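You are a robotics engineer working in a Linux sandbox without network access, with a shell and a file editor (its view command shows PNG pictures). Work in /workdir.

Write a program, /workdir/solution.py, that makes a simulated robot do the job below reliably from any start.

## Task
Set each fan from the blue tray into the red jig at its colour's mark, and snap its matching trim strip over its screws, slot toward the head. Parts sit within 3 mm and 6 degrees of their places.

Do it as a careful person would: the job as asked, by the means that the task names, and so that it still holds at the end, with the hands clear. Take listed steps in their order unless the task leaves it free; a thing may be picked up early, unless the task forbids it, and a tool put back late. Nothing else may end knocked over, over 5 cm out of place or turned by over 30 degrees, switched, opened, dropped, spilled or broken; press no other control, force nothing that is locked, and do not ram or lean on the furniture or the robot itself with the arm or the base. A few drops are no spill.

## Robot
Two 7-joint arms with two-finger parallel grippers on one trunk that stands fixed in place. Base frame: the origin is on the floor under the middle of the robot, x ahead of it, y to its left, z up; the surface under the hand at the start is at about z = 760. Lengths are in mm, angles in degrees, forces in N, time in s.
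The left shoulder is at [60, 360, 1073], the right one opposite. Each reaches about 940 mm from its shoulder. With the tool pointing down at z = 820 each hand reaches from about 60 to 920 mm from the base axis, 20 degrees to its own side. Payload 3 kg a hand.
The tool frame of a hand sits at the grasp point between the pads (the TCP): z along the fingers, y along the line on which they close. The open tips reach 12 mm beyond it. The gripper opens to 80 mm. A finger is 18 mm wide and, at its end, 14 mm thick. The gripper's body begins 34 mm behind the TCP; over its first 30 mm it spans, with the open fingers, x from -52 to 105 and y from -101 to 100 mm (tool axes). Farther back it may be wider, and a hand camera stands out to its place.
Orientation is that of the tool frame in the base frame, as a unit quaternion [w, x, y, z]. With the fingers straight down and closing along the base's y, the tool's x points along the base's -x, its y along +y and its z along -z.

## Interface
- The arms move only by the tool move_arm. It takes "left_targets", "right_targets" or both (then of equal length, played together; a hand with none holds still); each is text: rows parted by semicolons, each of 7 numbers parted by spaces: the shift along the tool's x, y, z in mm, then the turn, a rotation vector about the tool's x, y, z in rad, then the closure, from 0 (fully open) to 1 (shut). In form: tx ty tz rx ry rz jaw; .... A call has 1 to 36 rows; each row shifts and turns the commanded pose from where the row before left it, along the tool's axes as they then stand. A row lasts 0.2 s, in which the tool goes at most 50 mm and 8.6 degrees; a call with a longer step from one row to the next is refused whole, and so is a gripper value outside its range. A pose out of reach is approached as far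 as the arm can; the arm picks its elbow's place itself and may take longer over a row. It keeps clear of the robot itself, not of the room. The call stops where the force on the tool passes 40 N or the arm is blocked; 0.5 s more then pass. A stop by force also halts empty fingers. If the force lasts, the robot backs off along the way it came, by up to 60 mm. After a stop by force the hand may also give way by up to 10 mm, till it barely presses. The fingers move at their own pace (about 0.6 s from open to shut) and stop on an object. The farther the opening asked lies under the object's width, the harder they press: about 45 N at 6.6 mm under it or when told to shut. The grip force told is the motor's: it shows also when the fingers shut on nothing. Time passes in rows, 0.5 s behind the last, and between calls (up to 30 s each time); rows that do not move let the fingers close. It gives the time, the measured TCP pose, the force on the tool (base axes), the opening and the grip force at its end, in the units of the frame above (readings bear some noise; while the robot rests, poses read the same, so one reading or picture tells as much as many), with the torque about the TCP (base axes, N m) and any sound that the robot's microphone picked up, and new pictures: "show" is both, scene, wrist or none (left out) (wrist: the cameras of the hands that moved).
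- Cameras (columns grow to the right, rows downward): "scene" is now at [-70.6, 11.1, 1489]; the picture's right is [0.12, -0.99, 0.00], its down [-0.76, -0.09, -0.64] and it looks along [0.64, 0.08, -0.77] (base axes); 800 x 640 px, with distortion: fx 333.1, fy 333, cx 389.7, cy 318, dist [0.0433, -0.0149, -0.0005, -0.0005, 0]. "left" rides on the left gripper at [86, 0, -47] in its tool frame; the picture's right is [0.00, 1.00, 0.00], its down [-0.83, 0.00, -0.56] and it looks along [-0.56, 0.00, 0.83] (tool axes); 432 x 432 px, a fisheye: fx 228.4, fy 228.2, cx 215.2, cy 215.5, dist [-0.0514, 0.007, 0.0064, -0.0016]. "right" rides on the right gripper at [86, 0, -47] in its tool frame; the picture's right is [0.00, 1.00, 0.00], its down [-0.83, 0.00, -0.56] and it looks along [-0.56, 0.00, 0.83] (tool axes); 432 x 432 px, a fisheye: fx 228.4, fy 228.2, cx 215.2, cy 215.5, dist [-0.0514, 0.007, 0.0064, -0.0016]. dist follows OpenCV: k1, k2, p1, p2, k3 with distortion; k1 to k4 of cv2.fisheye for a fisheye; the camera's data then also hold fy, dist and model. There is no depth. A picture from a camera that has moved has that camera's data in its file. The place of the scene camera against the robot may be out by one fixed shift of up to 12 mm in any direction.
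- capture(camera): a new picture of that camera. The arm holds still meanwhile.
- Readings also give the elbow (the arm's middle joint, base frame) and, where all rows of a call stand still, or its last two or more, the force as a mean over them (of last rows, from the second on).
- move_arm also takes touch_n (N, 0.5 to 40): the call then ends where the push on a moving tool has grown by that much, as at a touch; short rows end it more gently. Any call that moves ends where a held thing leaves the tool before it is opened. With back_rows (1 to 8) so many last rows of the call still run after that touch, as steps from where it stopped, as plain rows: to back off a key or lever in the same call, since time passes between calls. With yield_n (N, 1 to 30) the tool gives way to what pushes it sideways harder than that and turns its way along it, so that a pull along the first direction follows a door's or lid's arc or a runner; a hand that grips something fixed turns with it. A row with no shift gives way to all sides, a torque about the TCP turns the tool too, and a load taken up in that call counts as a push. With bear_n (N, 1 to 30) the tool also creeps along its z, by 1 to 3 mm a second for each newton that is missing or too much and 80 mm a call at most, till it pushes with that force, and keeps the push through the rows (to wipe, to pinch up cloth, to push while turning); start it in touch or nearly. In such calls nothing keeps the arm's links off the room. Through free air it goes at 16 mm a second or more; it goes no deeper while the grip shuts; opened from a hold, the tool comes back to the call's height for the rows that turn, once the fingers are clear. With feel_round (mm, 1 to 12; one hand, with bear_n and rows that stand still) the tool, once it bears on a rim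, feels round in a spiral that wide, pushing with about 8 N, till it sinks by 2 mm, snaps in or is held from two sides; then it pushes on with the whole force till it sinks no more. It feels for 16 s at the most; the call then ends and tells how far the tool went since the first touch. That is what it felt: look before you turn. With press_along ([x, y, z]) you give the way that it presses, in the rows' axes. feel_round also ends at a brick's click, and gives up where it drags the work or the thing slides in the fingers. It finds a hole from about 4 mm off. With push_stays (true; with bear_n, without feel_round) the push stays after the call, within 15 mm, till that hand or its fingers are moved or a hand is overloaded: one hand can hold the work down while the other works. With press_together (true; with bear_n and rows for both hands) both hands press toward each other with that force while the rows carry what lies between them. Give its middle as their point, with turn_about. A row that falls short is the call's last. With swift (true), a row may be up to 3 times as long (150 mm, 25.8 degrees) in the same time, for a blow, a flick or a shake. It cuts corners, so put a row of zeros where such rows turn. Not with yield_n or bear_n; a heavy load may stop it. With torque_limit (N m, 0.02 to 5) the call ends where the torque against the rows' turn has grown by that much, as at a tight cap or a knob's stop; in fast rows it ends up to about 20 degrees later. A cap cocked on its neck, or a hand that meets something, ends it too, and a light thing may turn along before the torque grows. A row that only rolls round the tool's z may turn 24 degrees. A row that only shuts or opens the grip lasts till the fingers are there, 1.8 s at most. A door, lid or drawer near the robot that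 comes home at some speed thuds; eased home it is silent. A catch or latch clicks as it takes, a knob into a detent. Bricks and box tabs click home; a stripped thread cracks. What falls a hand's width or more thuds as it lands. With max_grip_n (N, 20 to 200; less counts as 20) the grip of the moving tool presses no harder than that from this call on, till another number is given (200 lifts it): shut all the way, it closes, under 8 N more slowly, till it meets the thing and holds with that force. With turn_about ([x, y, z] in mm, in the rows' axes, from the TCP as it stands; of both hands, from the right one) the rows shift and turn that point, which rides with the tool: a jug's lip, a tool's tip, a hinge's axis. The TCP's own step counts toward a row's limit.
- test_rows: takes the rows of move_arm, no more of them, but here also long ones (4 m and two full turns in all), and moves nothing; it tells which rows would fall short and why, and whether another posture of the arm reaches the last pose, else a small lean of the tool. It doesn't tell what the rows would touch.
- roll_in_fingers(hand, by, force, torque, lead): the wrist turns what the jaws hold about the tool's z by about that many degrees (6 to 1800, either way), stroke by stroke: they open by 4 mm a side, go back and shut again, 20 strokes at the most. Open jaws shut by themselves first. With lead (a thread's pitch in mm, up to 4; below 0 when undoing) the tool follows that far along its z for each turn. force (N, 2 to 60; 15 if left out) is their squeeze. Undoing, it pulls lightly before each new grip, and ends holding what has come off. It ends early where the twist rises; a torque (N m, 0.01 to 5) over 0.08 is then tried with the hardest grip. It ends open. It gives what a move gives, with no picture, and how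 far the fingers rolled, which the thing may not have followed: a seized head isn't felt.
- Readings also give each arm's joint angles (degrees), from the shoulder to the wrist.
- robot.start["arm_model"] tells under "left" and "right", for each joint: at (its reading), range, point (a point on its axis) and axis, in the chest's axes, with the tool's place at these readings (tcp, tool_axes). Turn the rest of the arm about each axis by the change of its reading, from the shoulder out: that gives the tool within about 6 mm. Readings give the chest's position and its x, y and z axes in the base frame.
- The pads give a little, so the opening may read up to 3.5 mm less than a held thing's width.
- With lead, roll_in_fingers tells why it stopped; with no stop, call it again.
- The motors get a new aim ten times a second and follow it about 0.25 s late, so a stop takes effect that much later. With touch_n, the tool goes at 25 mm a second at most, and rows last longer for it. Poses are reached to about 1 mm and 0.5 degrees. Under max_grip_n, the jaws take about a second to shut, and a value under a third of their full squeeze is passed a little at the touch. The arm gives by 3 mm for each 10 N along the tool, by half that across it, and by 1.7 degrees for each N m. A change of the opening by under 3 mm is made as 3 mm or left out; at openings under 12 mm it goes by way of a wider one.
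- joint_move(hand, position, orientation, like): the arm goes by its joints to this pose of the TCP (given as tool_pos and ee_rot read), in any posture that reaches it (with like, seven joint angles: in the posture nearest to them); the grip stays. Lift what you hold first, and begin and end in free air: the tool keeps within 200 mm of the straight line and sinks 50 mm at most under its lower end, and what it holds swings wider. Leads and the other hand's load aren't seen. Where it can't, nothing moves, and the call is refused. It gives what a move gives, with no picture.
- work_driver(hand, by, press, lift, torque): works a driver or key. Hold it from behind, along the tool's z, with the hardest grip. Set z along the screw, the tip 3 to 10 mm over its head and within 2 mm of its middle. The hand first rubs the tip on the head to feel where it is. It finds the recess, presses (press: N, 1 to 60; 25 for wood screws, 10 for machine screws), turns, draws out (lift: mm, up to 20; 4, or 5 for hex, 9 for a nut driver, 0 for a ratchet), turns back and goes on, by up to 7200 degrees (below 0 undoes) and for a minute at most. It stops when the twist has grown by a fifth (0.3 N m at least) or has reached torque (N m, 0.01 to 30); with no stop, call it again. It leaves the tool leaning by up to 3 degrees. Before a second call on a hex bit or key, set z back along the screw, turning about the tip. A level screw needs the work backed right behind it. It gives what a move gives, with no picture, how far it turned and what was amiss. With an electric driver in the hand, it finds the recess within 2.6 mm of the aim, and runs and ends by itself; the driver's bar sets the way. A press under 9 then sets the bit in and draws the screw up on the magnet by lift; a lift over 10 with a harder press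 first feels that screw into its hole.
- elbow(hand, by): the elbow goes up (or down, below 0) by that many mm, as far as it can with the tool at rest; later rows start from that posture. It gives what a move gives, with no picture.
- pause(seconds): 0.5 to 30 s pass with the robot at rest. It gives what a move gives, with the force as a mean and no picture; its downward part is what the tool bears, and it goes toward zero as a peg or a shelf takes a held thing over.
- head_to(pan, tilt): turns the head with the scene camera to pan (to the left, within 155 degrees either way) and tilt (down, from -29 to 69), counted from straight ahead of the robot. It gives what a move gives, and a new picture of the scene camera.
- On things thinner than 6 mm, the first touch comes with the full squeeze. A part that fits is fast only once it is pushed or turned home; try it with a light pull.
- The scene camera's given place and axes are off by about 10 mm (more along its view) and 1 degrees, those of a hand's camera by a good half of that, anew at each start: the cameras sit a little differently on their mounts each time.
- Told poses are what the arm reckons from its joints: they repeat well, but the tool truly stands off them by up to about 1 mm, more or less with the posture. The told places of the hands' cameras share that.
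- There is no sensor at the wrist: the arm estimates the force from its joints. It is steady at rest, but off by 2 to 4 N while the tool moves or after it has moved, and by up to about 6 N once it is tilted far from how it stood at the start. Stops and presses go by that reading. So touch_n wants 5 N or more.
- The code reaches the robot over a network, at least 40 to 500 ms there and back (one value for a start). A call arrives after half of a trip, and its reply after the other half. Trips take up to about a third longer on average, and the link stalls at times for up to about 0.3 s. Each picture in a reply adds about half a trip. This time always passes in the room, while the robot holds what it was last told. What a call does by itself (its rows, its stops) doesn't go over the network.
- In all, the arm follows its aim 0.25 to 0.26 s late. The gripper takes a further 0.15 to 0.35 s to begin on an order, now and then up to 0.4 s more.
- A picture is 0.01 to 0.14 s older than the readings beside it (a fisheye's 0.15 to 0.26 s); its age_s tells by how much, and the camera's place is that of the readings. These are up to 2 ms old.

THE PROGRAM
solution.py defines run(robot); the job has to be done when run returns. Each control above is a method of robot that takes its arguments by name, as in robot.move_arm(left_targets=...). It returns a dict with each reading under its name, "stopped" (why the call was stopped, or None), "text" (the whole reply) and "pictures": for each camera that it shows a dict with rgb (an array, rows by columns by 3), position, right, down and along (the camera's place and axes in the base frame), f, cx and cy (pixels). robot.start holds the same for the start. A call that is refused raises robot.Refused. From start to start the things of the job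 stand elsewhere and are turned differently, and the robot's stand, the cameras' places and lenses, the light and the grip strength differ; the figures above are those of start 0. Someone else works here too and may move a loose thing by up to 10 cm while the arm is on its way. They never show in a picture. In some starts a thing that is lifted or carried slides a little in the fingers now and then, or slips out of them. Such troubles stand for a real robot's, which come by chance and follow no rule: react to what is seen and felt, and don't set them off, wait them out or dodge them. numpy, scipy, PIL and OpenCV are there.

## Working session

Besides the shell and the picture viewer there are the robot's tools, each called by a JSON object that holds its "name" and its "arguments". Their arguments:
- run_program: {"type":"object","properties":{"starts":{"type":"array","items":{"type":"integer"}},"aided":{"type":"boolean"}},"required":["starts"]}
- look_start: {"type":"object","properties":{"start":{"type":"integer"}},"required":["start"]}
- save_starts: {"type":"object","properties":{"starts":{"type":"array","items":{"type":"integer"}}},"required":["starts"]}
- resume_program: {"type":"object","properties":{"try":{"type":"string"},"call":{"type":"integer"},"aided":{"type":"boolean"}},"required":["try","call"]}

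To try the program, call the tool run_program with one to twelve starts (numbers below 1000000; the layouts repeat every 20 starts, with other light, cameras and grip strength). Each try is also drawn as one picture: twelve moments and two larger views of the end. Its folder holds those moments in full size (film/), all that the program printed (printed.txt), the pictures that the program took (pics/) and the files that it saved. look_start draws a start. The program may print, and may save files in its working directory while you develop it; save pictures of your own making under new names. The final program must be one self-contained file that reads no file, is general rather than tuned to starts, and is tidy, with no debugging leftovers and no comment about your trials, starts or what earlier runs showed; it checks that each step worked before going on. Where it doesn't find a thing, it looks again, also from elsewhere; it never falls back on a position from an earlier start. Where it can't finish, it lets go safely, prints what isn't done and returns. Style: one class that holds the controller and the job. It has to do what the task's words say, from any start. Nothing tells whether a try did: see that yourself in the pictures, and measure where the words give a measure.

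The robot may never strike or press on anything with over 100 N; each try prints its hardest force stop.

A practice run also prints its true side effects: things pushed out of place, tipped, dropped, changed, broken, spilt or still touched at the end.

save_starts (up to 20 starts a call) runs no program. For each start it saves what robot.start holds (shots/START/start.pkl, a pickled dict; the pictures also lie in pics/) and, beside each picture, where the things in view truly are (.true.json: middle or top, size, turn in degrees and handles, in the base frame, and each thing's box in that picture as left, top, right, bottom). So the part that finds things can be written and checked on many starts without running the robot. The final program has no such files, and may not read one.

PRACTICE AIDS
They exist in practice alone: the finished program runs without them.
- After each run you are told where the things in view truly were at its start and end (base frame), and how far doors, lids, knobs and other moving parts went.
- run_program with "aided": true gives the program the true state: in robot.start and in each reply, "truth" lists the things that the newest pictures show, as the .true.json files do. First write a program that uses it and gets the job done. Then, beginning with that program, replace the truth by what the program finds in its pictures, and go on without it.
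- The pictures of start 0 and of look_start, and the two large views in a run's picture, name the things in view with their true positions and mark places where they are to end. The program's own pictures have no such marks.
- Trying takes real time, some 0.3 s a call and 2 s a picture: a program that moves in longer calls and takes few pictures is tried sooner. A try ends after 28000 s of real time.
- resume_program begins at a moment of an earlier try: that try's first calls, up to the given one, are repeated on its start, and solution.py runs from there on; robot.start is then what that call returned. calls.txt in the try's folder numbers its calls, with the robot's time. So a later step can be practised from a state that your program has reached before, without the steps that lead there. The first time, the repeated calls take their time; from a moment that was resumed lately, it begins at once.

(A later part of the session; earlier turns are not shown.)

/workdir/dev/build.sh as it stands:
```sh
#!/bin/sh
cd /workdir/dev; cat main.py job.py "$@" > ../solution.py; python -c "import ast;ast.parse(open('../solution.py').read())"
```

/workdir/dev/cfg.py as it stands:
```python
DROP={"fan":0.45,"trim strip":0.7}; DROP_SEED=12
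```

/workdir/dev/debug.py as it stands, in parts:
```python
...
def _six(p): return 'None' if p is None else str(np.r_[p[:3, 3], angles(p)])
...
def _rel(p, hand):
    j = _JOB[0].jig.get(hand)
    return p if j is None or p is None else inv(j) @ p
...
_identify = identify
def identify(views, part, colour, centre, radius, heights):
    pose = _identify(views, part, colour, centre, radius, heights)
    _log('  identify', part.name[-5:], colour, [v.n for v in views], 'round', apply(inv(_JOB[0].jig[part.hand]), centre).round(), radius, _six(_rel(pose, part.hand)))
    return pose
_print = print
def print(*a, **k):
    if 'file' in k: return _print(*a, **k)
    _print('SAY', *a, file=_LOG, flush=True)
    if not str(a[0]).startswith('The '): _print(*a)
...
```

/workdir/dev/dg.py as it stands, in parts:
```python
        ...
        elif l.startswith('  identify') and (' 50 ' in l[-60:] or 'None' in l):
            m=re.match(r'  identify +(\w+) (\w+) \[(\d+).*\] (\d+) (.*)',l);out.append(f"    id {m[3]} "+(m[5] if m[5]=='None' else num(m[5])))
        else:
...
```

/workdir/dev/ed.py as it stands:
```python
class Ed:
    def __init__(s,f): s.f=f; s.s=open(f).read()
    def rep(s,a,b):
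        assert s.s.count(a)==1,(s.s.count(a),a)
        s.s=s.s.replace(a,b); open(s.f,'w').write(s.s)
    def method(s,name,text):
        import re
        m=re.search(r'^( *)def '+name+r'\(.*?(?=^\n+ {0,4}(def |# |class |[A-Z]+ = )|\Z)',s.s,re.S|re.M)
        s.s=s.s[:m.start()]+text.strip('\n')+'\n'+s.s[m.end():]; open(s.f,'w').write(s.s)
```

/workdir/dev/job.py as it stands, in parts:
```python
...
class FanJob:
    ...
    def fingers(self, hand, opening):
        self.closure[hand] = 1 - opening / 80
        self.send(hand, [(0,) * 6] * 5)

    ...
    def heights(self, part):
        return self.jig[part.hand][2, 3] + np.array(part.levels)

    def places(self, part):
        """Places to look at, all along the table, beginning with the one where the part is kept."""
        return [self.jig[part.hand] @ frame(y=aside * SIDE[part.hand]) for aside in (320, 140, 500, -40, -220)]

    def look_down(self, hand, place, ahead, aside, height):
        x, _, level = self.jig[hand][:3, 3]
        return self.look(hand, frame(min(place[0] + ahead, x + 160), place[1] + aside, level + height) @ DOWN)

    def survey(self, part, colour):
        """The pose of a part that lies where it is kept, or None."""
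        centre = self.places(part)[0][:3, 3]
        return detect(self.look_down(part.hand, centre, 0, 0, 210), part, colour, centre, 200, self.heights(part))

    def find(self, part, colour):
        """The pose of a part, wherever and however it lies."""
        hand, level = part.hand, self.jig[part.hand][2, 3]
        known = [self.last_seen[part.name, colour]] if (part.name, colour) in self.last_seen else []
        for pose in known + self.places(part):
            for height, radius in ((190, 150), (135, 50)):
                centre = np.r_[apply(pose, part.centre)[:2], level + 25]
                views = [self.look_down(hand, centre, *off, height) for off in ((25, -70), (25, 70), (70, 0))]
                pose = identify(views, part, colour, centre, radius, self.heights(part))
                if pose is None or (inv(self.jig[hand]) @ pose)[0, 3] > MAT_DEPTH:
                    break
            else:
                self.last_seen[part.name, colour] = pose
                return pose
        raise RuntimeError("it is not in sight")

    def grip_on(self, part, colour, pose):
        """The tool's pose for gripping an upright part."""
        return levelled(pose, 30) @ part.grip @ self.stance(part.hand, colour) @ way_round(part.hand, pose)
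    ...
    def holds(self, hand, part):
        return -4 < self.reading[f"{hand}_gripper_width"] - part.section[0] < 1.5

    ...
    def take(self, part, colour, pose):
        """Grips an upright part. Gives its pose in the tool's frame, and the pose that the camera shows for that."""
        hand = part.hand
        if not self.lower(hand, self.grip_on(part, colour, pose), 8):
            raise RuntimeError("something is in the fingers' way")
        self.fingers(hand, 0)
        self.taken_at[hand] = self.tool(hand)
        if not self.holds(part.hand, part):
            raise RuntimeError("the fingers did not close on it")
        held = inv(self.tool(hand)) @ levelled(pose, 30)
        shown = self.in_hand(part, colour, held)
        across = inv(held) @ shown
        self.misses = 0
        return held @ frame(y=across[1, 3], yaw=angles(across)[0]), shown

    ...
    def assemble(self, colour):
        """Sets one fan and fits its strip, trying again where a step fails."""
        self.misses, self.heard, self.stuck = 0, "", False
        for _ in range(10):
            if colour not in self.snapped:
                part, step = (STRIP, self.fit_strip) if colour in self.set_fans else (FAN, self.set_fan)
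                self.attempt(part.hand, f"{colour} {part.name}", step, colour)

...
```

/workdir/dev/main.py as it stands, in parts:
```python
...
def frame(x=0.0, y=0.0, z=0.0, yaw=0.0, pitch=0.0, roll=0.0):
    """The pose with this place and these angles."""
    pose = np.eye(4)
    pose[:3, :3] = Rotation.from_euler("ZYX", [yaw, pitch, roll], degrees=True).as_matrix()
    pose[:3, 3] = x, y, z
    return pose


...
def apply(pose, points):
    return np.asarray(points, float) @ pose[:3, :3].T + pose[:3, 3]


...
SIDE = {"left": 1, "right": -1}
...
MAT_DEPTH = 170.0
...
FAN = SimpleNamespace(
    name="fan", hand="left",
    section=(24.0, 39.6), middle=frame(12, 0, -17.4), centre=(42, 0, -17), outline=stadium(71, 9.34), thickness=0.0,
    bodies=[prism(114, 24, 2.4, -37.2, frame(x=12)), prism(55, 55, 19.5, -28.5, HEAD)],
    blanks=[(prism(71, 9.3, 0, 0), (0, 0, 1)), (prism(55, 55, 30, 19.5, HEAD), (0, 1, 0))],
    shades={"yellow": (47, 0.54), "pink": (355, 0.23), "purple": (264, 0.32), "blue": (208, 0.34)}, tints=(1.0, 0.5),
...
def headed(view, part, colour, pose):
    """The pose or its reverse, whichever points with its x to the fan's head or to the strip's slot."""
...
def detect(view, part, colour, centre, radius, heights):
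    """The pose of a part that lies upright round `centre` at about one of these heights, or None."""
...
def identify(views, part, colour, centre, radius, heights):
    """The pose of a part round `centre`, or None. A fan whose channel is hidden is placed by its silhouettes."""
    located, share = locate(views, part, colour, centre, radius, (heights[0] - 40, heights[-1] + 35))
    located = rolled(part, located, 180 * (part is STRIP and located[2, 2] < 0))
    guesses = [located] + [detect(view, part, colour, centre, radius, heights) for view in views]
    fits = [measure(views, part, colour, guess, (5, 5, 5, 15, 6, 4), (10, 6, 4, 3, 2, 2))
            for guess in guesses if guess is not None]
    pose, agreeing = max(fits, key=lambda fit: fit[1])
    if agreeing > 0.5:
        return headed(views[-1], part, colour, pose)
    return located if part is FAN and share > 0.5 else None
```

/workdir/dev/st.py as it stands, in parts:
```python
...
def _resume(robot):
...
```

View /workdir/view/sheet.png

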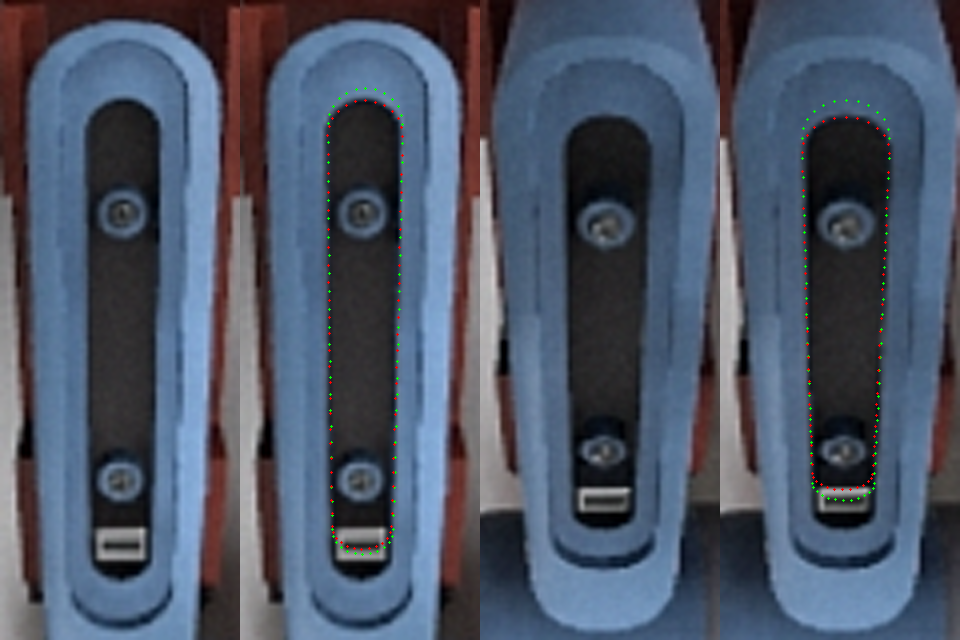

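```bash
cd /workdir/dev; python - <<'E'
from ed import Ed
m=Ed('main.py');e=Ed('job.py')
m.rep('''    """The pose of a part round `centre`, or None. A fan whose channel is hidden is placed by its silhouettes."""
''','''    """The pose of a part round `centre`, or None, and whether that is more than a glimpse.

    A fan whose channel is hidden is placed by its silhouettes.
    """
''')
m.rep('''        return headed(views[-1], part, colour, pose)
    return located if part is FAN and share > 0.5 else None
''','''        return headed(views[-1], part, colour, pose), True
    return located if share > 0.25 else None, part is FAN and share > 0.5
''')
e.method('places','''
    def places(self, part):
        """Places to look at, all along the table, beginning with the one where the part is kept."""
        return [apply(self.jig[part.hand], (0, aside * SIDE[part.hand], 0)) for aside in (320, 140, 500, -40, -220)]
''')
e.rep("centre = self.places(part)[0][:3, 3]\n        return detect(self.look_down(part.hand, centre, 0, 0, 210), part, colour, centre, 200, self.heights(part))",
      "place = self.places(part)[0]\n        return detect(self.look_down(part.hand, place, 0, 0, 210), part, colour, place, 200, self.heights(part))")
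e.method('find','''
    def find(self, part, colour):
        """The pose of a part, wherever and however it lies. What shows from afar is looked at again from close by."""
        hand, seen = part.hand, self.last_seen.get((part.name, colour))
        for place in ([] if seen is None else [apply(seen, part.centre)]) + self.places(part):
            for ahead, height, radius in ((-5, 190, 150), (25, 135, 50), (10, 135, 50)):
                centre = np.r_[place[:2], self.jig[hand][2, 3] + 25]
                offsets = (ahead, -70), (ahead, 70), (ahead + 45, 0)
                views = [self.look_down(hand, centre, *offset, height) for offset in offsets]
                pose, sure = identify(views, part, colour, centre, radius, self.heights(part))
                if pose is None or (inv(self.jig[hand]) @ pose)[0, 3] > MAT_DEPTH:
                    break
                if sure and radius == 50:
                    self.last_seen[part.name, colour] = pose
                    return pose
                place = apply(pose, part.centre)
        raise RuntimeError("it is not in sight")
''')
e.rep('''        if not self.holds(part.hand, part):
            raise RuntimeError("the fingers did not close on it")
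''','''        if not self.holds(hand, part):
            self.fingers(hand, part.opening)
            raise RuntimeError("the fingers did not close on it")
''')
d=Ed('debug.py')
d.rep('''    pose = _identify(views, part, colour, centre, radius, heights)
''','''    pose, sure = _identify(views, part, colour, centre, radius, heights)
''')
d.rep('''radius, _six(_rel(pose, part.hand)))
    return pose
_print''','''radius, _six(_rel(pose, part.hand)) if sure else 'None ' + _six(_rel(pose, part.hand)))
    return pose, sure
_print''')
g=Ed('dg.py');g.rep("(m[5] if m[5]=='None' else num(m[5]))","('None' if m[5]=='None None' else 'hint '+num(m[5][5:]) if m[5].startswith('None') else num(m[5]))")
E
grep -n 'def find(' -B22 -A20 job.py; cat state.py; grep -n 'picture 94 ' ../runs/026_start77/log.txt; grep -n -B3 -A3 'DROP.*yellow' ../runs/026_start77/log.txt | cut -c1-120
```

```text
233-    def views_of(self, hand, colour, pose):
234-        """Two views of a place on top of a fan, steep and slanting."""
235-        return [self.look(hand, pose @ frame(x, 0, z) @ self.stance(hand, colour)) for x, z in ((35, 65), (0, 32))]
236-
237-    # Finding and taking parts
238-
239-    def heights(self, part):
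240-        return self.jig[part.hand][2, 3] + np.array(part.levels)
241-
242-    def places(self, part):
243-        """Places to look at, all along the table, beginning with the one where the part is kept."""
244-        return [apply(self.jig[part.hand], (0, aside * SIDE[part.hand], 0)) for aside in (320, 140, 500, -40, -220)]
245-
246-    def look_down(self, hand, place, ahead, aside, height):
247-        x, _, level = self.jig[hand][:3, 3]
248-        return self.look(hand, frame(min(place[0] + ahead, x + 160), place[1] + aside, level + height) @ DOWN)
249-
250-    def survey(self, part, colour):
251-        """The pose of a part that lies where it is kept, or None."""
252-        place = self.places(part)[0]
253-        return detect(self.look_down(part.hand, place, 0, 0, 210), part, colour, place, 200, self.heights(part))
254-
255:    def find(self, part, colour):
256-        """The pose of a part, wherever and however it lies. What shows from afar is looked at again from close by."""
257-        hand, seen = part.hand, self.last_seen.get((part.name, colour))
258-        for place in ([] if seen is None else [apply(seen, part.centre)]) + self.places(part):
259-            for ahead, height, radius in ((-5, 190, 150), (25, 135, 50), (10, 135, 50)):
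260-                centre = np.r_[place[:2], self.jig[hand][2, 3] + 25]
261-                offsets = (ahead, -70), (ahead, 70), (ahead + 45, 0)
262-                views = [self.look_down(hand, centre, *offset, height) for offset in offsets]
263-                pose, sure = identify(views, part, colour, centre, radius, self.heights(part))
264-                if pose is None or (inv(self.jig[hand]) @ pose)[0, 3] > MAT_DEPTH:
265-                    break
266-                if sure and radius == 50:
267-                    self.last_seen[part.name, colour] = pose
268-                    return pose
269-                place = apply(pose, part.centre)
270-        raise RuntimeError("it is not in sight")
271-
272-    def grip_on(self, part, colour, pose):
273-        """The tool's pose for gripping an upright part."""
274-        return levelled(pose, 30) @ part.grip @ self.stance(part.hand, colour) @ way_round(part.hand, pose)
275-
# usage: state.py run  -> prints python that restores the calibration of that run
import sys,pickle,glob,numpy as np
R=pickle.load(open(glob.glob(f'../runs/{sys.argv[1]}/log.pkl')[0],'rb'))
S={}
for x in R: S[x['hand']]=dict(mount=(np.linalg.inv(x['tool'])@x['pose']).tolist(),jig=x['jig'].tolist(),balance=np.asarray(x['balance']).tolist())
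print('_STATE =',S)
print('''
def _resume(robot):
    robot.start.setdefault("pictures", {})
    for h in SIDE: robot.start["pictures"].setdefault(h, dict(position=[0,0,0], right=[1,0,0], down=[0,1,0], along=[0,0,1]))
    j = FanJob(robot)
    for h, s in _STATE.items():
        j.mount[h] = np.array(s["mount"]); j.jig[h] = np.array(s["jig"]); j.balance[h] = np.array(s["balance"])
        j.closure[h] = float(np.clip(1 - robot.start[h + "_gripper_width"] / 80, 0, 1))
    j.nest = dict(zip(("purple", "yellow", "blue", "pink"), NESTS))
    return j
''')
365:#280 picture 94 look_down<find<pick<set_fan
354-#272 t=641.1 l fingers<take<pick [-52.7 227.7  28.2] F=[1.0, -0.2, 1.4] w=23.8    q=[11, 22, -6, 140, 8, 15, -5]
355-#273 picture 93 in_hand<in_hand<take<pick
356-  held take<pick<set_fan fan yellow vs guess [-0.16  0.37  0.03  0.09  0.16  0.06]
357:DROP ('fan', 'yellow') at [-17.  86. 102. -90.] next picture 94
358-#274 t=650.1 l fingers [-16.4  85.6 101.8] F=[0.9, 1.7, 1.4] w=19.4 err [  6.8 124.2  35.9 -89.9   0.1   0.1]   q=[1
359-SAY The yellow fan: practice drop.
360-#275 t=654.5 l  [-52.8 226.8  58.5] F=[-1.7, 1.4, 0.1] w=19.4 err [-0.2 -0.8  0.3 -0.1 -0.1 -0.2]   q=[11, 17, -7, 1
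```

```bash
cd /workdir/dev; sed -n 360,364p ../runs/026_start77/log.txt | cut -c1-100; awk '$2>655 && $2<668' ../runs/026_start77/calls.txt; python state.py 026_start77 > st.py; cat > exp_res.py <<'E'
def run(robot):
    j = _resume(robot); j.set_fans = set(SET); j.snapped = set(SNAPPED)
    for k, six in SEEN.items(): j.last_seen[k] = j.jig['left'] @ frame(*six)
    try:
        for colour in TODO: j.assemble(colour)
        print(j.snapped)
    finally: _pk.dump(_REC, open('log.pkl', 'wb'))
E
echo 'SET=SNAPPED=["pink","blue"];TODO=["yellow"];SEEN={("fan","yellow"):(-16,86,110,-90)}' > cfg.py; ./build.sh debug.py cfg.py st.py exp_res.py
```

```text
#275 t=654.5 l  [-52.8 226.8  58.5] F=[-1.7, 1.4, 0.1] w=19.4 err [-0.2 -0.8  0.3 -0.1 -0.1 -0.2]   
#276 t=655.8 l  [-52.2 227.   55.2] F=[-1.5, 0.5, 3.2] w=19.4 err [ 0.4 -0.6 30.  -0.1 -0.1 -0.2] st
#277 t=657.8 l fingers<let_go [-52.2 227.1  55.2] F=[-1.5, 0.8, 3.1] w=29.6    q=[11, 18, -6, 141, 7
#278 t=659.4 l let_go [-52.  226.7 129.9] F=[-0.1, 3.2, 2.8] w=29.6 err [ 0.2 -0.3 -0.1 -0.  -0.  -0
#279 t=661.9 l  [  9.4 -23.3 188.8] F=[-0.7, 2.4, 0.3] w=29.6 err [-0.  -0.1 -1.1  0.3  0.1  0.2]   
377 655.8 s move_arm
378 657.8 s move_arm
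379 659.4 s move_arm
380 661.9 s move_arm
381 663.0 s pause
382 663.1 s capture
383 665.0 s move_arm
384 666.1 s pause
385 666.2 s capture
386 667.7 s move_arm
```

{"name": "resume_program", "arguments": {"try": "026_start77", "call": 379, "aided": true}}

```text
start 77: the program ran to its end; ended at 851 s after 130 calls; force stops 0; side effects: none; picture: runs/027_start77/film.png
truly, at the start (base frame, mm): pink tray fan middle [592.0, 400.0, 789.0], turned -3.0 degrees; blue tray fan middle [599.0, 548.0, 789.0], turned -3.0 degrees; yellow tray fan middle [589.0, 326.0, 789.0], turned -3.0 degrees; purple tray fan middle [596.0, 474.0, 789.0], turned -3.0 degrees; pink trim strip middle [595.0, -153.0, 777.0], turned 0.0 degrees; blue trim strip middle [595.0, -241.0, 777.0], turned 0.0 degrees; yellow trim strip middle [595.0, -109.0, 777.0], turned 0.0 degrees; purple trim strip middle [595.0, -197.0, 777.0], turned 0.0 degrees; fan tray middle [595.0, 437.0, 767.0], turned -93.0 degrees; trim strip middle [815.0, 415.0, 801.0], turned 0.0 degrees; finished hand fan middle [826.0, 415.0, 783.0], turned 0.0 degrees; trim strip middle [815.0, 240.0, 801.0], turned 0.0 degrees
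truly, at the end (base frame, mm): pink tray fan middle [618.0, 214.0, 797.0], turned 0.0 degrees; blue tray fan middle [619.0, 138.0, 797.0], turned 0.0 degrees; yellow tray fan middle [619.0, 62.0, 797.0], turned 0.0 degrees; purple tray fan middle [596.0, 474.0, 789.0], turned -3.0 degrees; pink trim strip middle [577.0, 214.0, 813.0], turned 0.0 degrees; blue trim strip middle [577.0, 138.0, 813.0], turned 0.0 degrees; yellow trim strip middle [578.0, 62.0, 813.0], turned 0.0 degrees; purple trim strip middle [595.0, -197.0, 777.0], turned 0.0 degrees; fan tray middle [595.0, 437.0, 767.0], turned -93.0 degrees; trim strip middle [815.0, 240.0, 801.0], turned 0.0 degrees; fan carton middle [880.0, 100.0, 855.0], turned -90.0 degrees; fan carton middle [880.0, -10.0, 855.0], turned -90.0 degrees; finished hand fan middle [826.0, 240.0, 783.0], turned 0.0 degrees; carton flap middle [877.0, -10.0, 950.0], turned to -0.0 degrees (shut 0.0, open 150.0); batch card middle [820.0, -170.0, 760.0], turned -90.0 degrees; carton flap middle [932.0, 100.0, 979.0], turned to 125.0 degrees (shut 0.0, open 150.0)
truly, parts that move: carton flap turns from 0 (shut) to 150 (open) degrees: -0 at the start, -0 to -0 on the way, -0 at the end; carton flap turns from 0 (shut) to 150 (open) degrees: 125 at the start, 125 to 125 on the way, 125 at the end; fan head turns from 0 (shut) to 80 (open) degrees: 0 at the start, 0 to 40 on the way, 0 at the end; carton flap turns from 0 (shut) to 150 (open) degrees: -0 at the start, -0 to 125 on the way, 125 at the end; top pedestal drawer slides from 0 (shut) to 455 (open) mm: 0 at the start, 0 to 0 on the way, 0 at the end; fan head turns from 0 (shut) to 80 (open) degrees: 0 at the start, 0 to 0 on the way, 0 at the end; fan head turns from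 0 (shut) to 80 (open) degrees: 0 at the start, 0 to 0 on the way, 0 at the end; driver bit turns from 0 (shut) to 360 (open) degrees: -0 at the start, -0 to -0 on the way, -0 at the end
{'yellow', 'blue', 'pink'}
```

```bash
cd /workdir/dev; python dg.py '027*' v
```

```text
== 027_start77
    id 3 -118 231 45 -4 1 0
      take w=23.8
  yellow strip: its place could not be measured.
    id 20 -8 -222 6 0 0 44
      nudge -14 -220 22 F 0 1 1 stop
      nudge -5 -223 17 F 0 0 0 stop
    id 26 -4 -222 5 0 0 -10
      take w=13.3
  {'yellow', 'blue', 'pink'}
```

```bash
cd /workdir/dev; echo 'DROP={"fan":0.6,"trim strip":0.6}; DROP_SEED=13' > cfg.py; ./build.sh debug.py cfg.py drops.py
```

```text
(no output)
```

{"name": "run_program", "arguments": {"starts": [80,81,82,83,84,85,93,98], "aided": true}}

```text
start 80: the program ran to its end; ended at 913 s after 466 calls; force stops 0; side effects: none; picture: runs/028_start80/film.png
truly, at the start (base frame, mm): pink tray fan middle [502.0, 347.0, 789.0], turned 1.0 degrees; blue tray fan middle [499.0, 495.0, 789.0], turned 1.0 degrees; yellow tray fan middle [504.0, 273.0, 789.0], turned 1.0 degrees; purple tray fan middle [500.0, 421.0, 789.0], turned 1.0 degrees; pink trim strip middle [495.0, -253.0, 777.0], turned 0.0 degrees; blue trim strip middle [495.0, -341.0, 777.0], turned 0.0 degrees; yellow trim strip middle [495.0, -209.0, 777.0], turned 0.0 degrees; purple trim strip middle [495.0, -297.0, 777.0], turned 0.0 degrees; carton flap middle [777.0, -110.0, 950.0], turned to -0.0 degrees (shut 0.0, open 150.0); trim strip middle [715.0, 315.0, 801.0], turned 0.0 degrees; fan tray middle [502.0, 384.0, 767.0], turned -89.0 degrees; finished hand fan middle [726.0, 315.0, 783.0], turned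 0.0 degrees; fan carton middle [780.0, -110.0, 855.0], turned -90.0 degrees; carton flap middle [832.0, 0.0, 979.0], turned to 125.0 degrees (shut 0.0, open 150.0); trim strip middle [715.0, 140.0, 801.0], turned 0.0 degrees; batch card middle [720.0, -270.0, 760.0], turned -90.0 degrees
truly, at the end (base frame, mm): pink tray fan middle [518.0, 114.0, 797.0], turned 0.0 degrees; blue tray fan middle [518.0, 38.0, 797.0], turned 0.0 degrees; yellow tray fan middle [518.0, -38.0, 797.0], turned 0.0 degrees; purple tray fan middle [519.0, -114.0, 797.0], turned 0.0 degrees; pink trim strip middle [477.0, 114.0, 813.0], turned 0.0 degrees; blue trim strip middle [477.0, 38.0, 813.0], turned 0.0 degrees; yellow trim strip middle [477.0, -38.0, 813.0], turned 0.0 degrees; purple trim strip middle [478.0, -114.0, 813.0], turned 0.0 degrees; fan tray middle [502.0, 384.0, 767.0], turned -89.0 degrees; trim strip middle [715.0, 315.0, 801.0], turned 0.0 degrees; finished hand fan middle [726.0, 315.0, 783.0], turned 0.0 degrees; batch card middle [720.0, -270.0, 760.0], turned -90.0 degrees; carton flap middle [777.0, -110.0, 950.0], turned to -0.0 degrees (shut 0.0, open 150.0); battery cell middle [762.0, 564.0, 771.0], turned -158.0 degrees; handle shell middle [767.0, 550.0, 766.0], turned -68.0 degrees; fan head middle [814.0, 315.0, 788.0], turned to 0.0 degrees (shut 0.0, open 80.0)
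truly, parts that move: carton flap turns from 0 (shut) to 150 (open) degrees: -0 at the start, -0 to -0 on the way, -0 at the end; carton flap turns from 0 (shut) to 150 (open) degrees: 125 at the start, 125 to 125 on the way, 125 at the end; carton flap turns from 0 (shut) to 150 (open) degrees: -0 at the start, -0 to 125 on the way, -0 at the end; top pedestal drawer slides from 0 (shut) to 455 (open) mm: 0 at the start, 0 to 0 on the way, 0 at the end; fan head turns from 0 (shut) to 80 (open) degrees: 0 at the start, 0 to 0 on the way, 0 at the end; fan impeller turns from 0 (shut) to 360 (open) degrees: 0 at the start, 0 to 0 on the way, 0 at the end; direction switch slides from 0 (shut) to 8 (open) mm: -0 at the start, -0 to -0 on the way, -0 at the end; fan head turns from 0 (shut) to 80 (open) degrees: 0 at the start, 0 to 0 on the way, 0 at the end

start 81: the program ran to its end; ended at 1171 s after 764 calls; force stops 0; side effects: none; picture: runs/028_start81/film.png
truly, at the start (base frame, mm): pink tray fan middle [628.0, 279.0, 789.0], turned 2.0 degrees; blue tray fan middle [623.0, 427.0, 789.0], turned 2.0 degrees; yellow tray fan middle [631.0, 205.0, 789.0], turned 2.0 degrees; purple tray fan middle [625.0, 353.0, 789.0], turned 2.0 degrees; pink trim strip middle [595.0, -303.0, 777.0], turned 0.0 degrees; blue trim strip middle [595.0, -391.0, 777.0], turned 0.0 degrees; yellow trim strip middle [595.0, -259.0, 777.0], turned 0.0 degrees; purple trim strip middle [595.0, -347.0, 777.0], turned 0.0 degrees; fan tray middle [628.0, 316.0, 767.0], turned -88.0 degrees; trim strip middle [815.0, 265.0, 801.0], turned 0.0 degrees; carton flap middle [877.0, -160.0, 950.0], turned to -0.0 degrees (shut 0.0, open 150.0); finished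 hand fan middle [826.0, 265.0, 783.0], turned 0.0 degrees; trim strip middle [815.0, 90.0, 801.0], turned 0.0 degrees; finished hand fan middle [826.0, 90.0, 783.0], turned 0.0 degrees; batch card middle [820.0, -320.0, 760.0], turned -90.0 degrees; fan carton middle [880.0, -160.0, 855.0], turned -90.0 degrees
truly, at the end (base frame, mm): pink tray fan middle [618.0, 64.0, 797.0], turned 0.0 degrees; blue tray fan middle [619.0, -12.0, 797.0], turned 0.0 degrees; yellow tray fan middle [619.0, -88.0, 797.0], turned 0.0 degrees; purple tray fan middle [618.0, -164.0, 797.0], turned 0.0 degrees; pink trim strip middle [577.0, 64.0, 813.0], turned 0.0 degrees; blue trim strip middle [578.0, -12.0, 813.0], turned 0.0 degrees; yellow trim strip middle [578.0, -88.0, 813.0], turned 0.0 degrees; purple trim strip middle [577.0, -164.0, 813.0], turned -1.0 degrees; fan tray middle [628.0, 316.0, 767.0], turned -88.0 degrees; trim strip middle [815.0, 265.0, 801.0], turned 0.0 degrees; finished hand fan middle [826.0, 265.0, 783.0], turned 0.0 degrees; batch card middle [820.0, -320.0, 760.0], turned -90.0 degrees
truly, parts that move: carton flap turns from 0 (shut) to 150 (open) degrees: -0 at the start, -0 to -0 on the way, -0 at the end; carton flap turns from 0 (shut) to 150 (open) degrees: -0 at the start, -0 to -0 on the way, -0 at the end; carton flap turns from 0 (shut) to 150 (open) degrees: 125 at the start, 125 to 125 on the way, 125 at the end; fan head turns from 0 (shut) to 80 (open) degrees: 0 at the start, 0 to 40 on the way, 0 at the end; top pedestal drawer slides from 0 (shut) to 455 (open) mm: 0 at the start, 0 to 0 on the way, 0 at the end; fan impeller turns from 0 (shut) to 360 (open) degrees: 0 at the start, 0 to 0 on the way, 0 at the end; fan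 button slides from 0 (shut) to 1 (open) mm: -0 at the start, -0 to -0 on the way, -0 at the end; fan head turns from 0 (shut) to 80 (open) degrees: 0 at the start, 0 to 0 on the way, 0 at the end

start 82: the program ran to its end; ended at 1008 s after 655 calls; force stops 1, the hardest at 44 N; side effects: none; picture: runs/028_start82/film.png
truly, at the start (base frame, mm): pink tray fan middle [649.0, 214.0, 789.0], turned -9.0 degrees; blue tray fan middle [672.0, 360.0, 789.0], turned -9.0 degrees; yellow tray fan middle [637.0, 141.0, 789.0], turned -9.0 degrees; purple tray fan middle [660.0, 287.0, 789.0], turned -9.0 degrees; pink trim strip middle [645.0, -353.0, 777.0], turned 0.0 degrees; blue trim strip middle [645.0, -441.0, 777.0], turned 0.0 degrees; yellow trim strip middle [645.0, -309.0, 777.0], turned 0.0 degrees; purple trim strip middle [645.0, -397.0, 777.0], turned 0.0 degrees; fan tray middle [656.0, 251.0, 767.0], turned -99.0 degrees; trim strip middle [865.0, 215.0, 801.0], turned 0.0 degrees; carton flap middle [927.0, -210.0, 950.0], turned to -0.0 degrees (shut 0.0, open 150.0); trim strip middle [865.0, 40.0, 801.0], turned 0.0 degrees; finished hand fan middle [876.0, 215.0, 783.0], turned 0.0 degrees; finished hand fan middle [876.0, 40.0, 783.0], turned 0.0 degrees; batch card middle [870.0, -370.0, 760.0], turned -90.0 degrees; fan carton middle [930.0, -210.0, 855.0], turned -90.0 degrees
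truly, at the end (base frame, mm): pink tray fan middle [669.0, 14.0, 797.0], turned 0.0 degrees; blue tray fan middle [668.0, -62.0, 797.0], turned 0.0 degrees; yellow tray fan middle [668.0, -138.0, 797.0], turned 1.0 degrees; purple tray fan middle [669.0, -214.0, 797.0], turned 0.0 degrees; pink trim strip middle [628.0, 14.0, 813.0], turned 0.0 degrees; blue trim strip middle [627.0, -62.0, 813.0], turned 0.0 degrees; yellow trim strip middle [627.0, -138.0, 813.0], turned 1.0 degrees; purple trim strip middle [627.0, -214.0, 813.0], turned 0.0 degrees; fan tray middle [658.0, 275.0, 767.0], turned -96.0 degrees; trim strip middle [865.0, 215.0, 801.0], turned 0.0 degrees
truly, parts that move: carton flap turns from 0 (shut) to 150 (open) degrees: -0 at the start, -0 to 125 on the way, -0 at the end; carton flap turns from 0 (shut) to 150 (open) degrees: -0 at the start, -0 to -0 on the way, -0 at the end; carton flap turns from 0 (shut) to 150 (open) degrees: 125 at the start, 125 to 125 on the way, 125 at the end; fan head turns from 0 (shut) to 80 (open) degrees: 0 at the start, 0 to 0 on the way, 0 at the end; top pedestal drawer slides from 0 (shut) to 455 (open) mm: 0 at the start, 0 to 0 on the way, 0 at the end; fan impeller turns from 0 (shut) to 360 (open) degrees: 0 at the start, 0 to 0 on the way, 0 at the end; fan head turns from 0 (shut) to 80 (open) degrees: 0 at the start, 0 to 0 on the way, 0 at the end; fan head turns from 0 (shut) to 80 (open) degrees: 0 at the start, 0 to 0 on the way, 0 at the end

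start 83: the program ran to its end; ended at 803 s after 427 calls; force stops 0; side effects: none; picture: runs/028_start83/film.png
truly, at the start (base frame, mm): pink tray fan middle [614.0, 358.0, 789.0], turned -3.0 degrees; blue tray fan middle [620.0, 505.0, 789.0], turned -3.0 degrees; yellow tray fan middle [611.0, 284.0, 789.0], turned -3.0 degrees; purple tray fan middle [617.0, 431.0, 789.0], turned -3.0 degrees; pink trim strip middle [595.0, -203.0, 777.0], turned 0.0 degrees; blue trim strip middle [595.0, -291.0, 777.0], turned 0.0 degrees; yellow trim strip middle [595.0, -159.0, 777.0], turned 0.0 degrees; purple trim strip middle [595.0, -247.0, 777.0], turned 0.0 degrees; fan tray middle [617.0, 395.0, 767.0], turned -92.0 degrees; carton flap middle [877.0, -60.0, 950.0], turned to -0.0 degrees (shut 0.0, open 150.0); trim strip middle [815.0, 365.0, 801.0], turned 0.0 degrees; fan carton middle [880.0, -60.0, 855.0], turned -90.0 degrees; finished hand fan middle [826.0, 365.0, 783.0], turned 0.0 degrees; batch card middle [820.0, -220.0, 760.0], turned -90.0 degrees; trim strip middle [815.0, 190.0, 801.0], turned 0.0 degrees; carton flap middle [932.0, 50.0, 979.0], turned to 125.0 degrees (shut 0.0, open 150.0)
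truly, at the end (base frame, mm): pink tray fan middle [618.0, 164.0, 797.0], turned 0.0 degrees; blue tray fan middle [618.0, 88.0, 797.0], turned 0.0 degrees; yellow tray fan middle [618.0, 12.0, 797.0], turned 0.0 degrees; purple tray fan middle [619.0, -64.0, 797.0], turned 0.0 degrees; pink trim strip middle [577.0, 164.0, 813.0], turned 0.0 degrees; blue trim strip middle [577.0, 88.0, 813.0], turned 0.0 degrees; yellow trim strip middle [577.0, 12.0, 813.0], turned 0.0 degrees; purple trim strip middle [578.0, -64.0, 813.0], turned 0.0 degrees; fan tray middle [617.0, 395.0, 767.0], turned -92.0 degrees; trim strip middle [815.0, 365.0, 801.0], turned 0.0 degrees; finished hand fan middle [826.0, 365.0, 783.0], turned 0.0 degrees; batch card middle [820.0, -220.0, 760.0], turned -90.0 degrees
truly, parts that move: carton flap turns from 0 (shut) to 150 (open) degrees: -0 at the start, -0 to -0 on the way, -0 at the end; carton flap turns from 0 (shut) to 150 (open) degrees: 125 at the start, 125 to 125 on the way, 125 at the end; fan head turns from 0 (shut) to 80 (open) degrees: 0 at the start, 0 to 0 on the way, 0 at the end; carton flap turns from 0 (shut) to 150 (open) degrees: -0 at the start, -0 to 125 on the way, -0 at the end; top pedestal drawer slides from 0 (shut) to 455 (open) mm: 0 at the start, 0 to 0 on the way, 0 at the end; fan impeller turns from 0 (shut) to 360 (open) degrees: 0 at the start, 0 to 0 on the way, -0 at the end; fan head turns from 0 (shut) to 80 (open) degrees: 0 at the start, 0 to 0 on the way, 0 at the end; fan head turns from 0 (shut) to 80 (open) degrees: 0 at the start, 0 to 0 on the way, 0 at the end

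start 84: the program ran to its end; ended at 1041 s after 658 calls; force stops 0; side effects: none; picture: runs/028_start84/film.png
truly, at the start (base frame, mm): pink tray fan middle [545.0, 234.0, 789.0], turned 1.0 degrees; blue tray fan middle [542.0, 382.0, 789.0], turned 1.0 degrees; yellow tray fan middle [546.0, 160.0, 789.0], turned 1.0 degrees; purple tray fan middle [544.0, 308.0, 789.0], turned 1.0 degrees; pink trim strip middle [545.0, -353.0, 777.0], turned 0.0 degrees; blue trim strip middle [545.0, -441.0, 777.0], turned 0.0 degrees; yellow trim strip middle [545.0, -309.0, 777.0], turned 0.0 degrees; purple trim strip middle [545.0, -397.0, 777.0], turned 0.0 degrees; fan tray middle [545.0, 271.0, 767.0], turned -89.0 degrees; carton flap middle [827.0, -210.0, 950.0], turned to -0.0 degrees (shut 0.0, open 150.0); batch card middle [770.0, -370.0, 760.0], turned -90.0 degrees; fan carton middle [830.0, -210.0, 855.0], turned -90.0 degrees; trim strip middle [765.0, 215.0, 801.0], turned 0.0 degrees; trim strip middle [765.0, 40.0, 801.0], turned 0.0 degrees; finished hand fan middle [776.0, 215.0, 783.0], turned 0.0 degrees; finished hand fan middle [776.0, 40.0, 783.0], turned 0.0 degrees
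truly, at the end (base frame, mm): pink tray fan middle [569.0, 14.0, 797.0], turned 0.0 degrees; blue tray fan middle [568.0, -62.0, 797.0], turned 0.0 degrees; yellow tray fan middle [569.0, -138.0, 797.0], turned 0.0 degrees; purple tray fan middle [569.0, -214.0, 797.0], turned 0.0 degrees; pink trim strip middle [528.0, 14.0, 813.0], turned 0.0 degrees; blue trim strip middle [527.0, -62.0, 813.0], turned 0.0 degrees; yellow trim strip middle [527.0, -138.0, 813.0], turned 0.0 degrees; purple trim strip middle [528.0, -214.0, 813.0], turned 0.0 degrees; fan tray middle [545.0, 271.0, 767.0], turned -89.0 degrees; trim strip middle [765.0, 215.0, 801.0], turned 0.0 degrees; finished hand fan middle [776.0, 215.0, 783.0], turned 0.0 degrees; batch card middle [770.0, -370.0, 760.0], turned -90.0 degrees; carton flap middle [827.0, -210.0, 950.0], turned to -0.0 degrees (shut 0.0, open 150.0); trim strip middle [765.0, 40.0, 801.0], turned 0.0 degrees; battery cell middle [812.0, 464.0, 771.0], turned -158.0 degrees
truly, parts that move: carton flap turns from 0 (shut) to 150 (open) degrees: -0 at the start, -0 to 125 on the way, -0 at the end; carton flap turns from 0 (shut) to 150 (open) degrees: -0 at the start, -0 to -0 on the way, -0 at the end; carton flap turns from 0 (shut) to 150 (open) degrees: 125 at the start, 125 to 125 on the way, 125 at the end; fan head turns from 0 (shut) to 80 (open) degrees: 0 at the start, 0 to 0 on the way, 0 at the end; top pedestal drawer slides from 0 (shut) to 455 (open) mm: 0 at the start, 0 to 0 on the way, 0 at the end; fan impeller turns from 0 (shut) to 360 (open) degrees: 0 at the start, 0 to 0 on the way, -0 at the end; fan head turns from 0 (shut) to 80 (open) degrees: 0 at the start, 0 to 0 on the way, 0 at the end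; fan head turns from 0 (shut) to 80 (open) degrees: 0 at the start, 0 to 0 on the way, 0 at the end

start 85: the program ran to its end; ended at 964 s after 605 calls; force stops 0; side effects: none; picture: runs/028_start85/film.png
truly, at the start (base frame, mm): pink tray fan middle [592.0, 275.0, 789.0], turned 2.0 degrees; blue tray fan middle [587.0, 422.0, 789.0], turned 2.0 degrees; yellow tray fan middle [594.0, 201.0, 789.0], turned 2.0 degrees; purple tray fan middle [589.0, 348.0, 789.0], turned 2.0 degrees; pink trim strip middle [595.0, -303.0, 777.0], turned 0.0 degrees; blue trim strip middle [595.0, -391.0, 777.0], turned 0.0 degrees; yellow trim strip middle [595.0, -259.0, 777.0], turned 0.0 degrees; purple trim strip middle [595.0, -347.0, 777.0], turned 0.0 degrees; fan tray middle [592.0, 312.0, 767.0], turned -88.0 degrees; trim strip middle [815.0, 265.0, 801.0], turned 0.0 degrees; finished hand fan middle [826.0, 265.0, 783.0], turned 0.0 degrees; carton flap middle [877.0, -160.0, 950.0], turned to -0.0 degrees (shut 0.0, open 150.0); trim strip middle [815.0, 90.0, 801.0], turned 0.0 degrees; finished hand fan middle [826.0, 90.0, 783.0], turned 0.0 degrees; fan head middle [914.0, 265.0, 788.0], turned to 0.0 degrees (shut 0.0, open 80.0); fan carton middle [880.0, -160.0, 855.0], turned -90.0 degrees
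truly, at the end (base frame, mm): pink tray fan middle [618.0, 64.0, 797.0], turned 0.0 degrees; blue tray fan middle [618.0, -12.0, 797.0], turned 0.0 degrees; yellow tray fan middle [618.0, -88.0, 797.0], turned 0.0 degrees; purple tray fan middle [618.0, -164.0, 797.0], turned 0.0 degrees; pink trim strip middle [577.0, 64.0, 813.0], turned 0.0 degrees; blue trim strip middle [577.0, -12.0, 813.0], turned 0.0 degrees; yellow trim strip middle [577.0, -88.0, 813.0], turned 0.0 degrees; purple trim strip middle [577.0, -164.0, 813.0], turned 0.0 degrees; fan tray middle [592.0, 312.0, 767.0], turned -88.0 degrees; trim strip middle [815.0, 265.0, 801.0], turned 0.0 degrees; finished hand fan middle [826.0, 265.0, 783.0], turned 0.0 degrees; batch card middle [820.0, -320.0, 760.0], turned -90.0 degrees
truly, parts that move: carton flap turns from 0 (shut) to 150 (open) degrees: -0 at the start, -0 to 125 on the way, -0 at the end; fan head turns from 0 (shut) to 80 (open) degrees: 0 at the start, 0 to 0 on the way, 0 at the end; carton flap turns from 0 (shut) to 150 (open) degrees: -0 at the start, -0 to -0 on the way, -0 at the end; carton flap turns from 0 (shut) to 150 (open) degrees: 125 at the start, 125 to 125 on the way, 125 at the end; top pedestal drawer slides from 0 (shut) to 455 (open) mm: 0 at the start, 0 to 0 on the way, 0 at the end; fan impeller turns from 0 (shut) to 360 (open) degrees: 0 at the start, 0 to 0 on the way, 0 at the end; fan head turns from 0 (shut) to 80 (open) degrees: 0 at the start, 0 to 0 on the way, 0 at the end; fan head turns from 0 (shut) to 80 (open) degrees: 0 at the start, 0 to 0 on the way, 0 at the end

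start 93: the program ran to its end; ended at 1105 s after 665 calls; force stops 0; side effects: none; picture: runs/028_start93/film.png
truly, at the start (base frame, mm): pink tray fan middle [449.0, 246.0, 789.0], turned -6.0 degrees; blue tray fan middle [465.0, 394.0, 789.0], turned -6.0 degrees; yellow tray fan middle [441.0, 173.0, 789.0], turned -6.0 degrees; purple tray fan middle [457.0, 320.0, 789.0], turned -6.0 degrees; pink trim strip middle [445.0, -303.0, 777.0], turned 0.0 degrees; blue trim strip middle [445.0, -391.0, 777.0], turned 0.0 degrees; yellow trim strip middle [445.0, -259.0, 777.0], turned 0.0 degrees; purple trim strip middle [445.0, -347.0, 777.0], turned 0.0 degrees; carton flap middle [727.0, -160.0, 950.0], turned to -0.0 degrees (shut 0.0, open 150.0); batch card middle [670.0, -320.0, 760.0], turned -90.0 degrees; carton flap middle [782.0, -50.0, 979.0], turned to 125.0 degrees (shut 0.0, open 150.0); trim strip middle [665.0, 90.0, 801.0], turned 0.0 degrees; fan carton middle [730.0, -160.0, 855.0], turned -90.0 degrees; trim strip middle [665.0, 265.0, 801.0], turned 0.0 degrees; finished hand fan middle [676.0, 90.0, 783.0], turned 0.0 degrees; finished hand fan middle [676.0, 265.0, 783.0], turned 0.0 degrees
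truly, at the end (base frame, mm): pink tray fan middle [469.0, 64.0, 797.0], turned 0.0 degrees; blue tray fan middle [468.0, -12.0, 797.0], turned 0.0 degrees; yellow tray fan middle [468.0, -88.0, 797.0], turned 0.0 degrees; purple tray fan middle [468.0, -164.0, 797.0], turned 0.0 degrees; pink trim strip middle [428.0, 64.0, 813.0], turned 0.0 degrees; blue trim strip middle [427.0, -12.0, 813.0], turned 0.0 degrees; yellow trim strip middle [427.0, -88.0, 813.0], turned 0.0 degrees; purple trim strip middle [427.0, -164.0, 813.0], turned 0.0 degrees; fan tray middle [454.0, 283.0, 767.0], turned -96.0 degrees; trim strip middle [665.0, 265.0, 801.0], turned 0.0 degrees; finished hand fan middle [676.0, 265.0, 783.0], turned 0.0 degrees; batch card middle [670.0, -320.0, 760.0], turned -90.0 degrees; carton flap middle [727.0, -160.0, 950.0], turned to -0.0 degrees (shut 0.0, open 150.0); fan head middle [764.0, 265.0, 788.0], turned to 0.0 degrees (shut 0.0, open 80.0); fan impeller middle [765.0, 258.0, 788.0], turned to 0.0 degrees (shut 0.0, open 360.0); battery cell middle [712.0, 514.0, 771.0], turned -158.0 degrees
truly, parts that move: carton flap turns from 0 (shut) to 150 (open) degrees: -0 at the start, -0 to -0 on the way, -0 at the end; carton flap turns from 0 (shut) to 150 (open) degrees: 125 at the start, 125 to 125 on the way, 125 at the end; carton flap turns from 0 (shut) to 150 (open) degrees: -0 at the start, -0 to 125 on the way, -0 at the end; fan head turns from 0 (shut) to 80 (open) degrees: 0 at the start, 0 to 0 on the way, 0 at the end; fan impeller turns from 0 (shut) to 360 (open) degrees: 0 at the start, 0 to 0 on the way, 0 at the end; top pedestal drawer slides from 0 (shut) to 455 (open) mm: 0 at the start, 0 to 0 on the way, 0 at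 the end; fan head turns from 0 (shut) to 80 (open) degrees: 0 at the start, 0 to 0 on the way, 0 at the end; fan head turns from 0 (shut) to 80 (open) degrees: 0 at the start, 0 to 0 on the way, 0 at the end

start 98: the program ran to its end; ended at 2893 s after 1561 calls; force stops 3, the hardest at 40 N; side effects: none; picture: runs/028_start98/film.png
truly, at the start (base frame, mm): pink tray fan middle [514.0, 201.0, 789.0], turned 1.0 degrees; blue tray fan middle [511.0, 349.0, 789.0], turned 1.0 degrees; yellow tray fan middle [515.0, 127.0, 789.0], turned 1.0 degrees; purple tray fan middle [512.0, 275.0, 789.0], turned 1.0 degrees; pink trim strip middle [495.0, -353.0, 777.0], turned 0.0 degrees; blue trim strip middle [495.0, -441.0, 777.0], turned 0.0 degrees; yellow trim strip middle [495.0, -309.0, 777.0], turned 0.0 degrees; purple trim strip middle [495.0, -397.0, 777.0], turned 0.0 degrees; trim strip middle [715.0, 215.0, 801.0], turned 0.0 degrees; carton flap middle [777.0, -210.0, 950.0], turned to -0.0 degrees (shut 0.0, open 150.0); finished hand fan middle [726.0, 215.0, 783.0], turned 0.0 degrees; trim strip middle [715.0, 40.0, 801.0], turned 0.0 degrees; finished hand fan middle [726.0, 40.0, 783.0], turned 0.0 degrees; fan impeller middle [815.0, 208.0, 788.0], turned to 0.0 degrees (shut 0.0, open 360.0); fan head middle [814.0, 215.0, 788.0], turned to 0.0 degrees (shut 0.0, open 80.0); fan tray middle [514.0, 238.0, 767.0], turned -89.0 degrees
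truly, at the end (base frame, mm): pink tray fan middle [518.0, 14.0, 797.0], turned 0.0 degrees; blue tray fan middle [517.0, -62.0, 797.0], turned 0.0 degrees; yellow tray fan middle [518.0, -138.0, 797.0], turned 0.0 degrees; purple tray fan middle [518.0, -214.0, 797.0], turned 0.0 degrees; pink trim strip middle [477.0, 14.0, 813.0], turned 0.0 degrees; blue trim strip middle [476.0, -62.0, 813.0], turned 0.0 degrees; yellow trim strip middle [477.0, -138.0, 813.0], turned 0.0 degrees; purple trim strip middle [477.0, -214.0, 813.0], turned 0.0 degrees; fan tray middle [515.0, 240.0, 767.0], turned -89.0 degrees; trim strip middle [715.0, 215.0, 801.0], turned 0.0 degrees; finished hand fan middle [726.0, 215.0, 783.0], turned 0.0 degrees; batch card middle [720.0, -370.0, 760.0], turned -90.0 degrees; carton flap middle [777.0, -210.0, 950.0], turned to -0.0 degrees (shut 0.0, open 150.0); battery cell middle [762.0, 464.0, 771.0], turned -158.0 degrees; handle shell middle [767.0, 450.0, 766.0], turned -68.0 degrees; fan head middle [814.0, 215.0, 788.0], turned to 0.0 degrees (shut 0.0, open 80.0)
truly, parts that move: carton flap turns from 0 (shut) to 150 (open) degrees: -0 at the start, -0 to 125 on the way, -0 at the end; fan impeller turns from 0 (shut) to 360 (open) degrees: 0 at the start, 0 to 0 on the way, 0 at the end; fan head turns from 0 (shut) to 80 (open) degrees: 0 at the start, 0 to 0 on the way, 0 at the end; carton flap turns from 0 (shut) to 150 (open) degrees: -0 at the start, -0 to -0 on the way, -0 at the end; carton flap turns from 0 (shut) to 150 (open) degrees: 125 at the start, 125 to 125 on the way, 125 at the end; top pedestal drawer slides from 0 (shut) to 455 (open) mm: 0 at the start, 0 to 0 on the way, 0 at the end; fan head turns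 from 0 (shut) to 80 (open) degrees: 0 at the start, 0 to 0 on the way, 0 at the end; fan head turns from 0 (shut) to 80 (open) degrees: 0 at the start, 0 to 0 on the way, 0 at the end
```

```bash
cd /workdir/dev; python dg.py '028*' | grep -v -E 'unwind|practice drop|^DROP|  id ' | cut -c1-80 | uniq -c; grep -h passed ../runs/028_*/log.txt | cut -c1-150
```

```text
      1 == 028_start80
      1 == 028_start81
      9   pink fan: there is no room for the fingers beside it.
      2   purple fan: something is in the fingers' way.
      1 == 028_start82
      1   blue fan: it lay upside down and had to be turned over.
      1   purple fan: the fan does not lie home in its nest.
      1   purple fan: its place could not be measured.
      1 == 028_start83
      1 == 028_start84
      1   purple fan: stopped in row 17 (left hand): the held thing left the too
      1   purple strip: stopped in row 9 (right hand): the held thing left the t
      1 == 028_start85
      1   pink strip: stopped in row 24 (right hand): the held thing left the to
      1   blue strip: stopped in row 13 (right hand): the held thing left the to
      1   purple strip: stopped in row 14 (right hand): the held thing left the 
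      1 == 028_start93
      1   pink strip: stopped in row 24 (right hand): the held thing left the to
      1   pink strip: its place could not be measured.
      1   pink strip: it lay upside down and had to be turned over.
      2   purple fan: it lay upside down and had to be turned over.
      1 == 028_start98
      1   blue fan: the other hand did not get hold of it.
      9   yellow fan: there is no room for the fingers beside it.
      5   purple fan: the left arm does not reach there.
      1   purple fan: stopped in row 20 (left hand): the force on the tool passe
      1   purple fan: the left arm does not reach there.
      1   purple fan: stopped in row 13 (left hand): the force on the tool passe
      1   purple fan: the left arm does not reach there.
      1   yellow strip: its place could not be measured.
#142 t=316.6 l  [-13.9 465.4  79.5] F=[-5.0, 0.1, 3.1] w=23.7 err [ 4.3 -1.2 22.1  0.2 -2.   0.4] stopped in row 18 (left hand): the force on the tool
#681 t=1775.2 l  [ -10.7 -115.7   73.8] F=[1.8, -2.0, 1.1] w=23.8 err [ 12.2  -1.6   9.  -61.9   0.1   0.1] stopped in row 20 (left hand): the force o
SAY The purple fan: stopped in row 20 (left hand): the force on the tool passed its limit at 40 N (the readings are from after the stop).
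#769 t=2014.0 l  [-10.7 -84.2  79.7] F=[0.0, 0.0, 2.8] w=23.9 err [ 12.9  29.9  14.8 -90.1  -0.8   0.1] stopped in row 13 (left hand): the force on th
SAY The purple fan: stopped in row 13 (left hand): the force on the tool passed its limit at 40 N (the readings are from after the stop).
#1056 t=2746.8 r  [ -26.6 -316.6   23.1] F=[0.3, 1.3, -1.2] w=22.0 err [ 0.1  0.3  9.5 -0.  -0.2 -0.1] stopped in row 15 (right hand): the force on th
```

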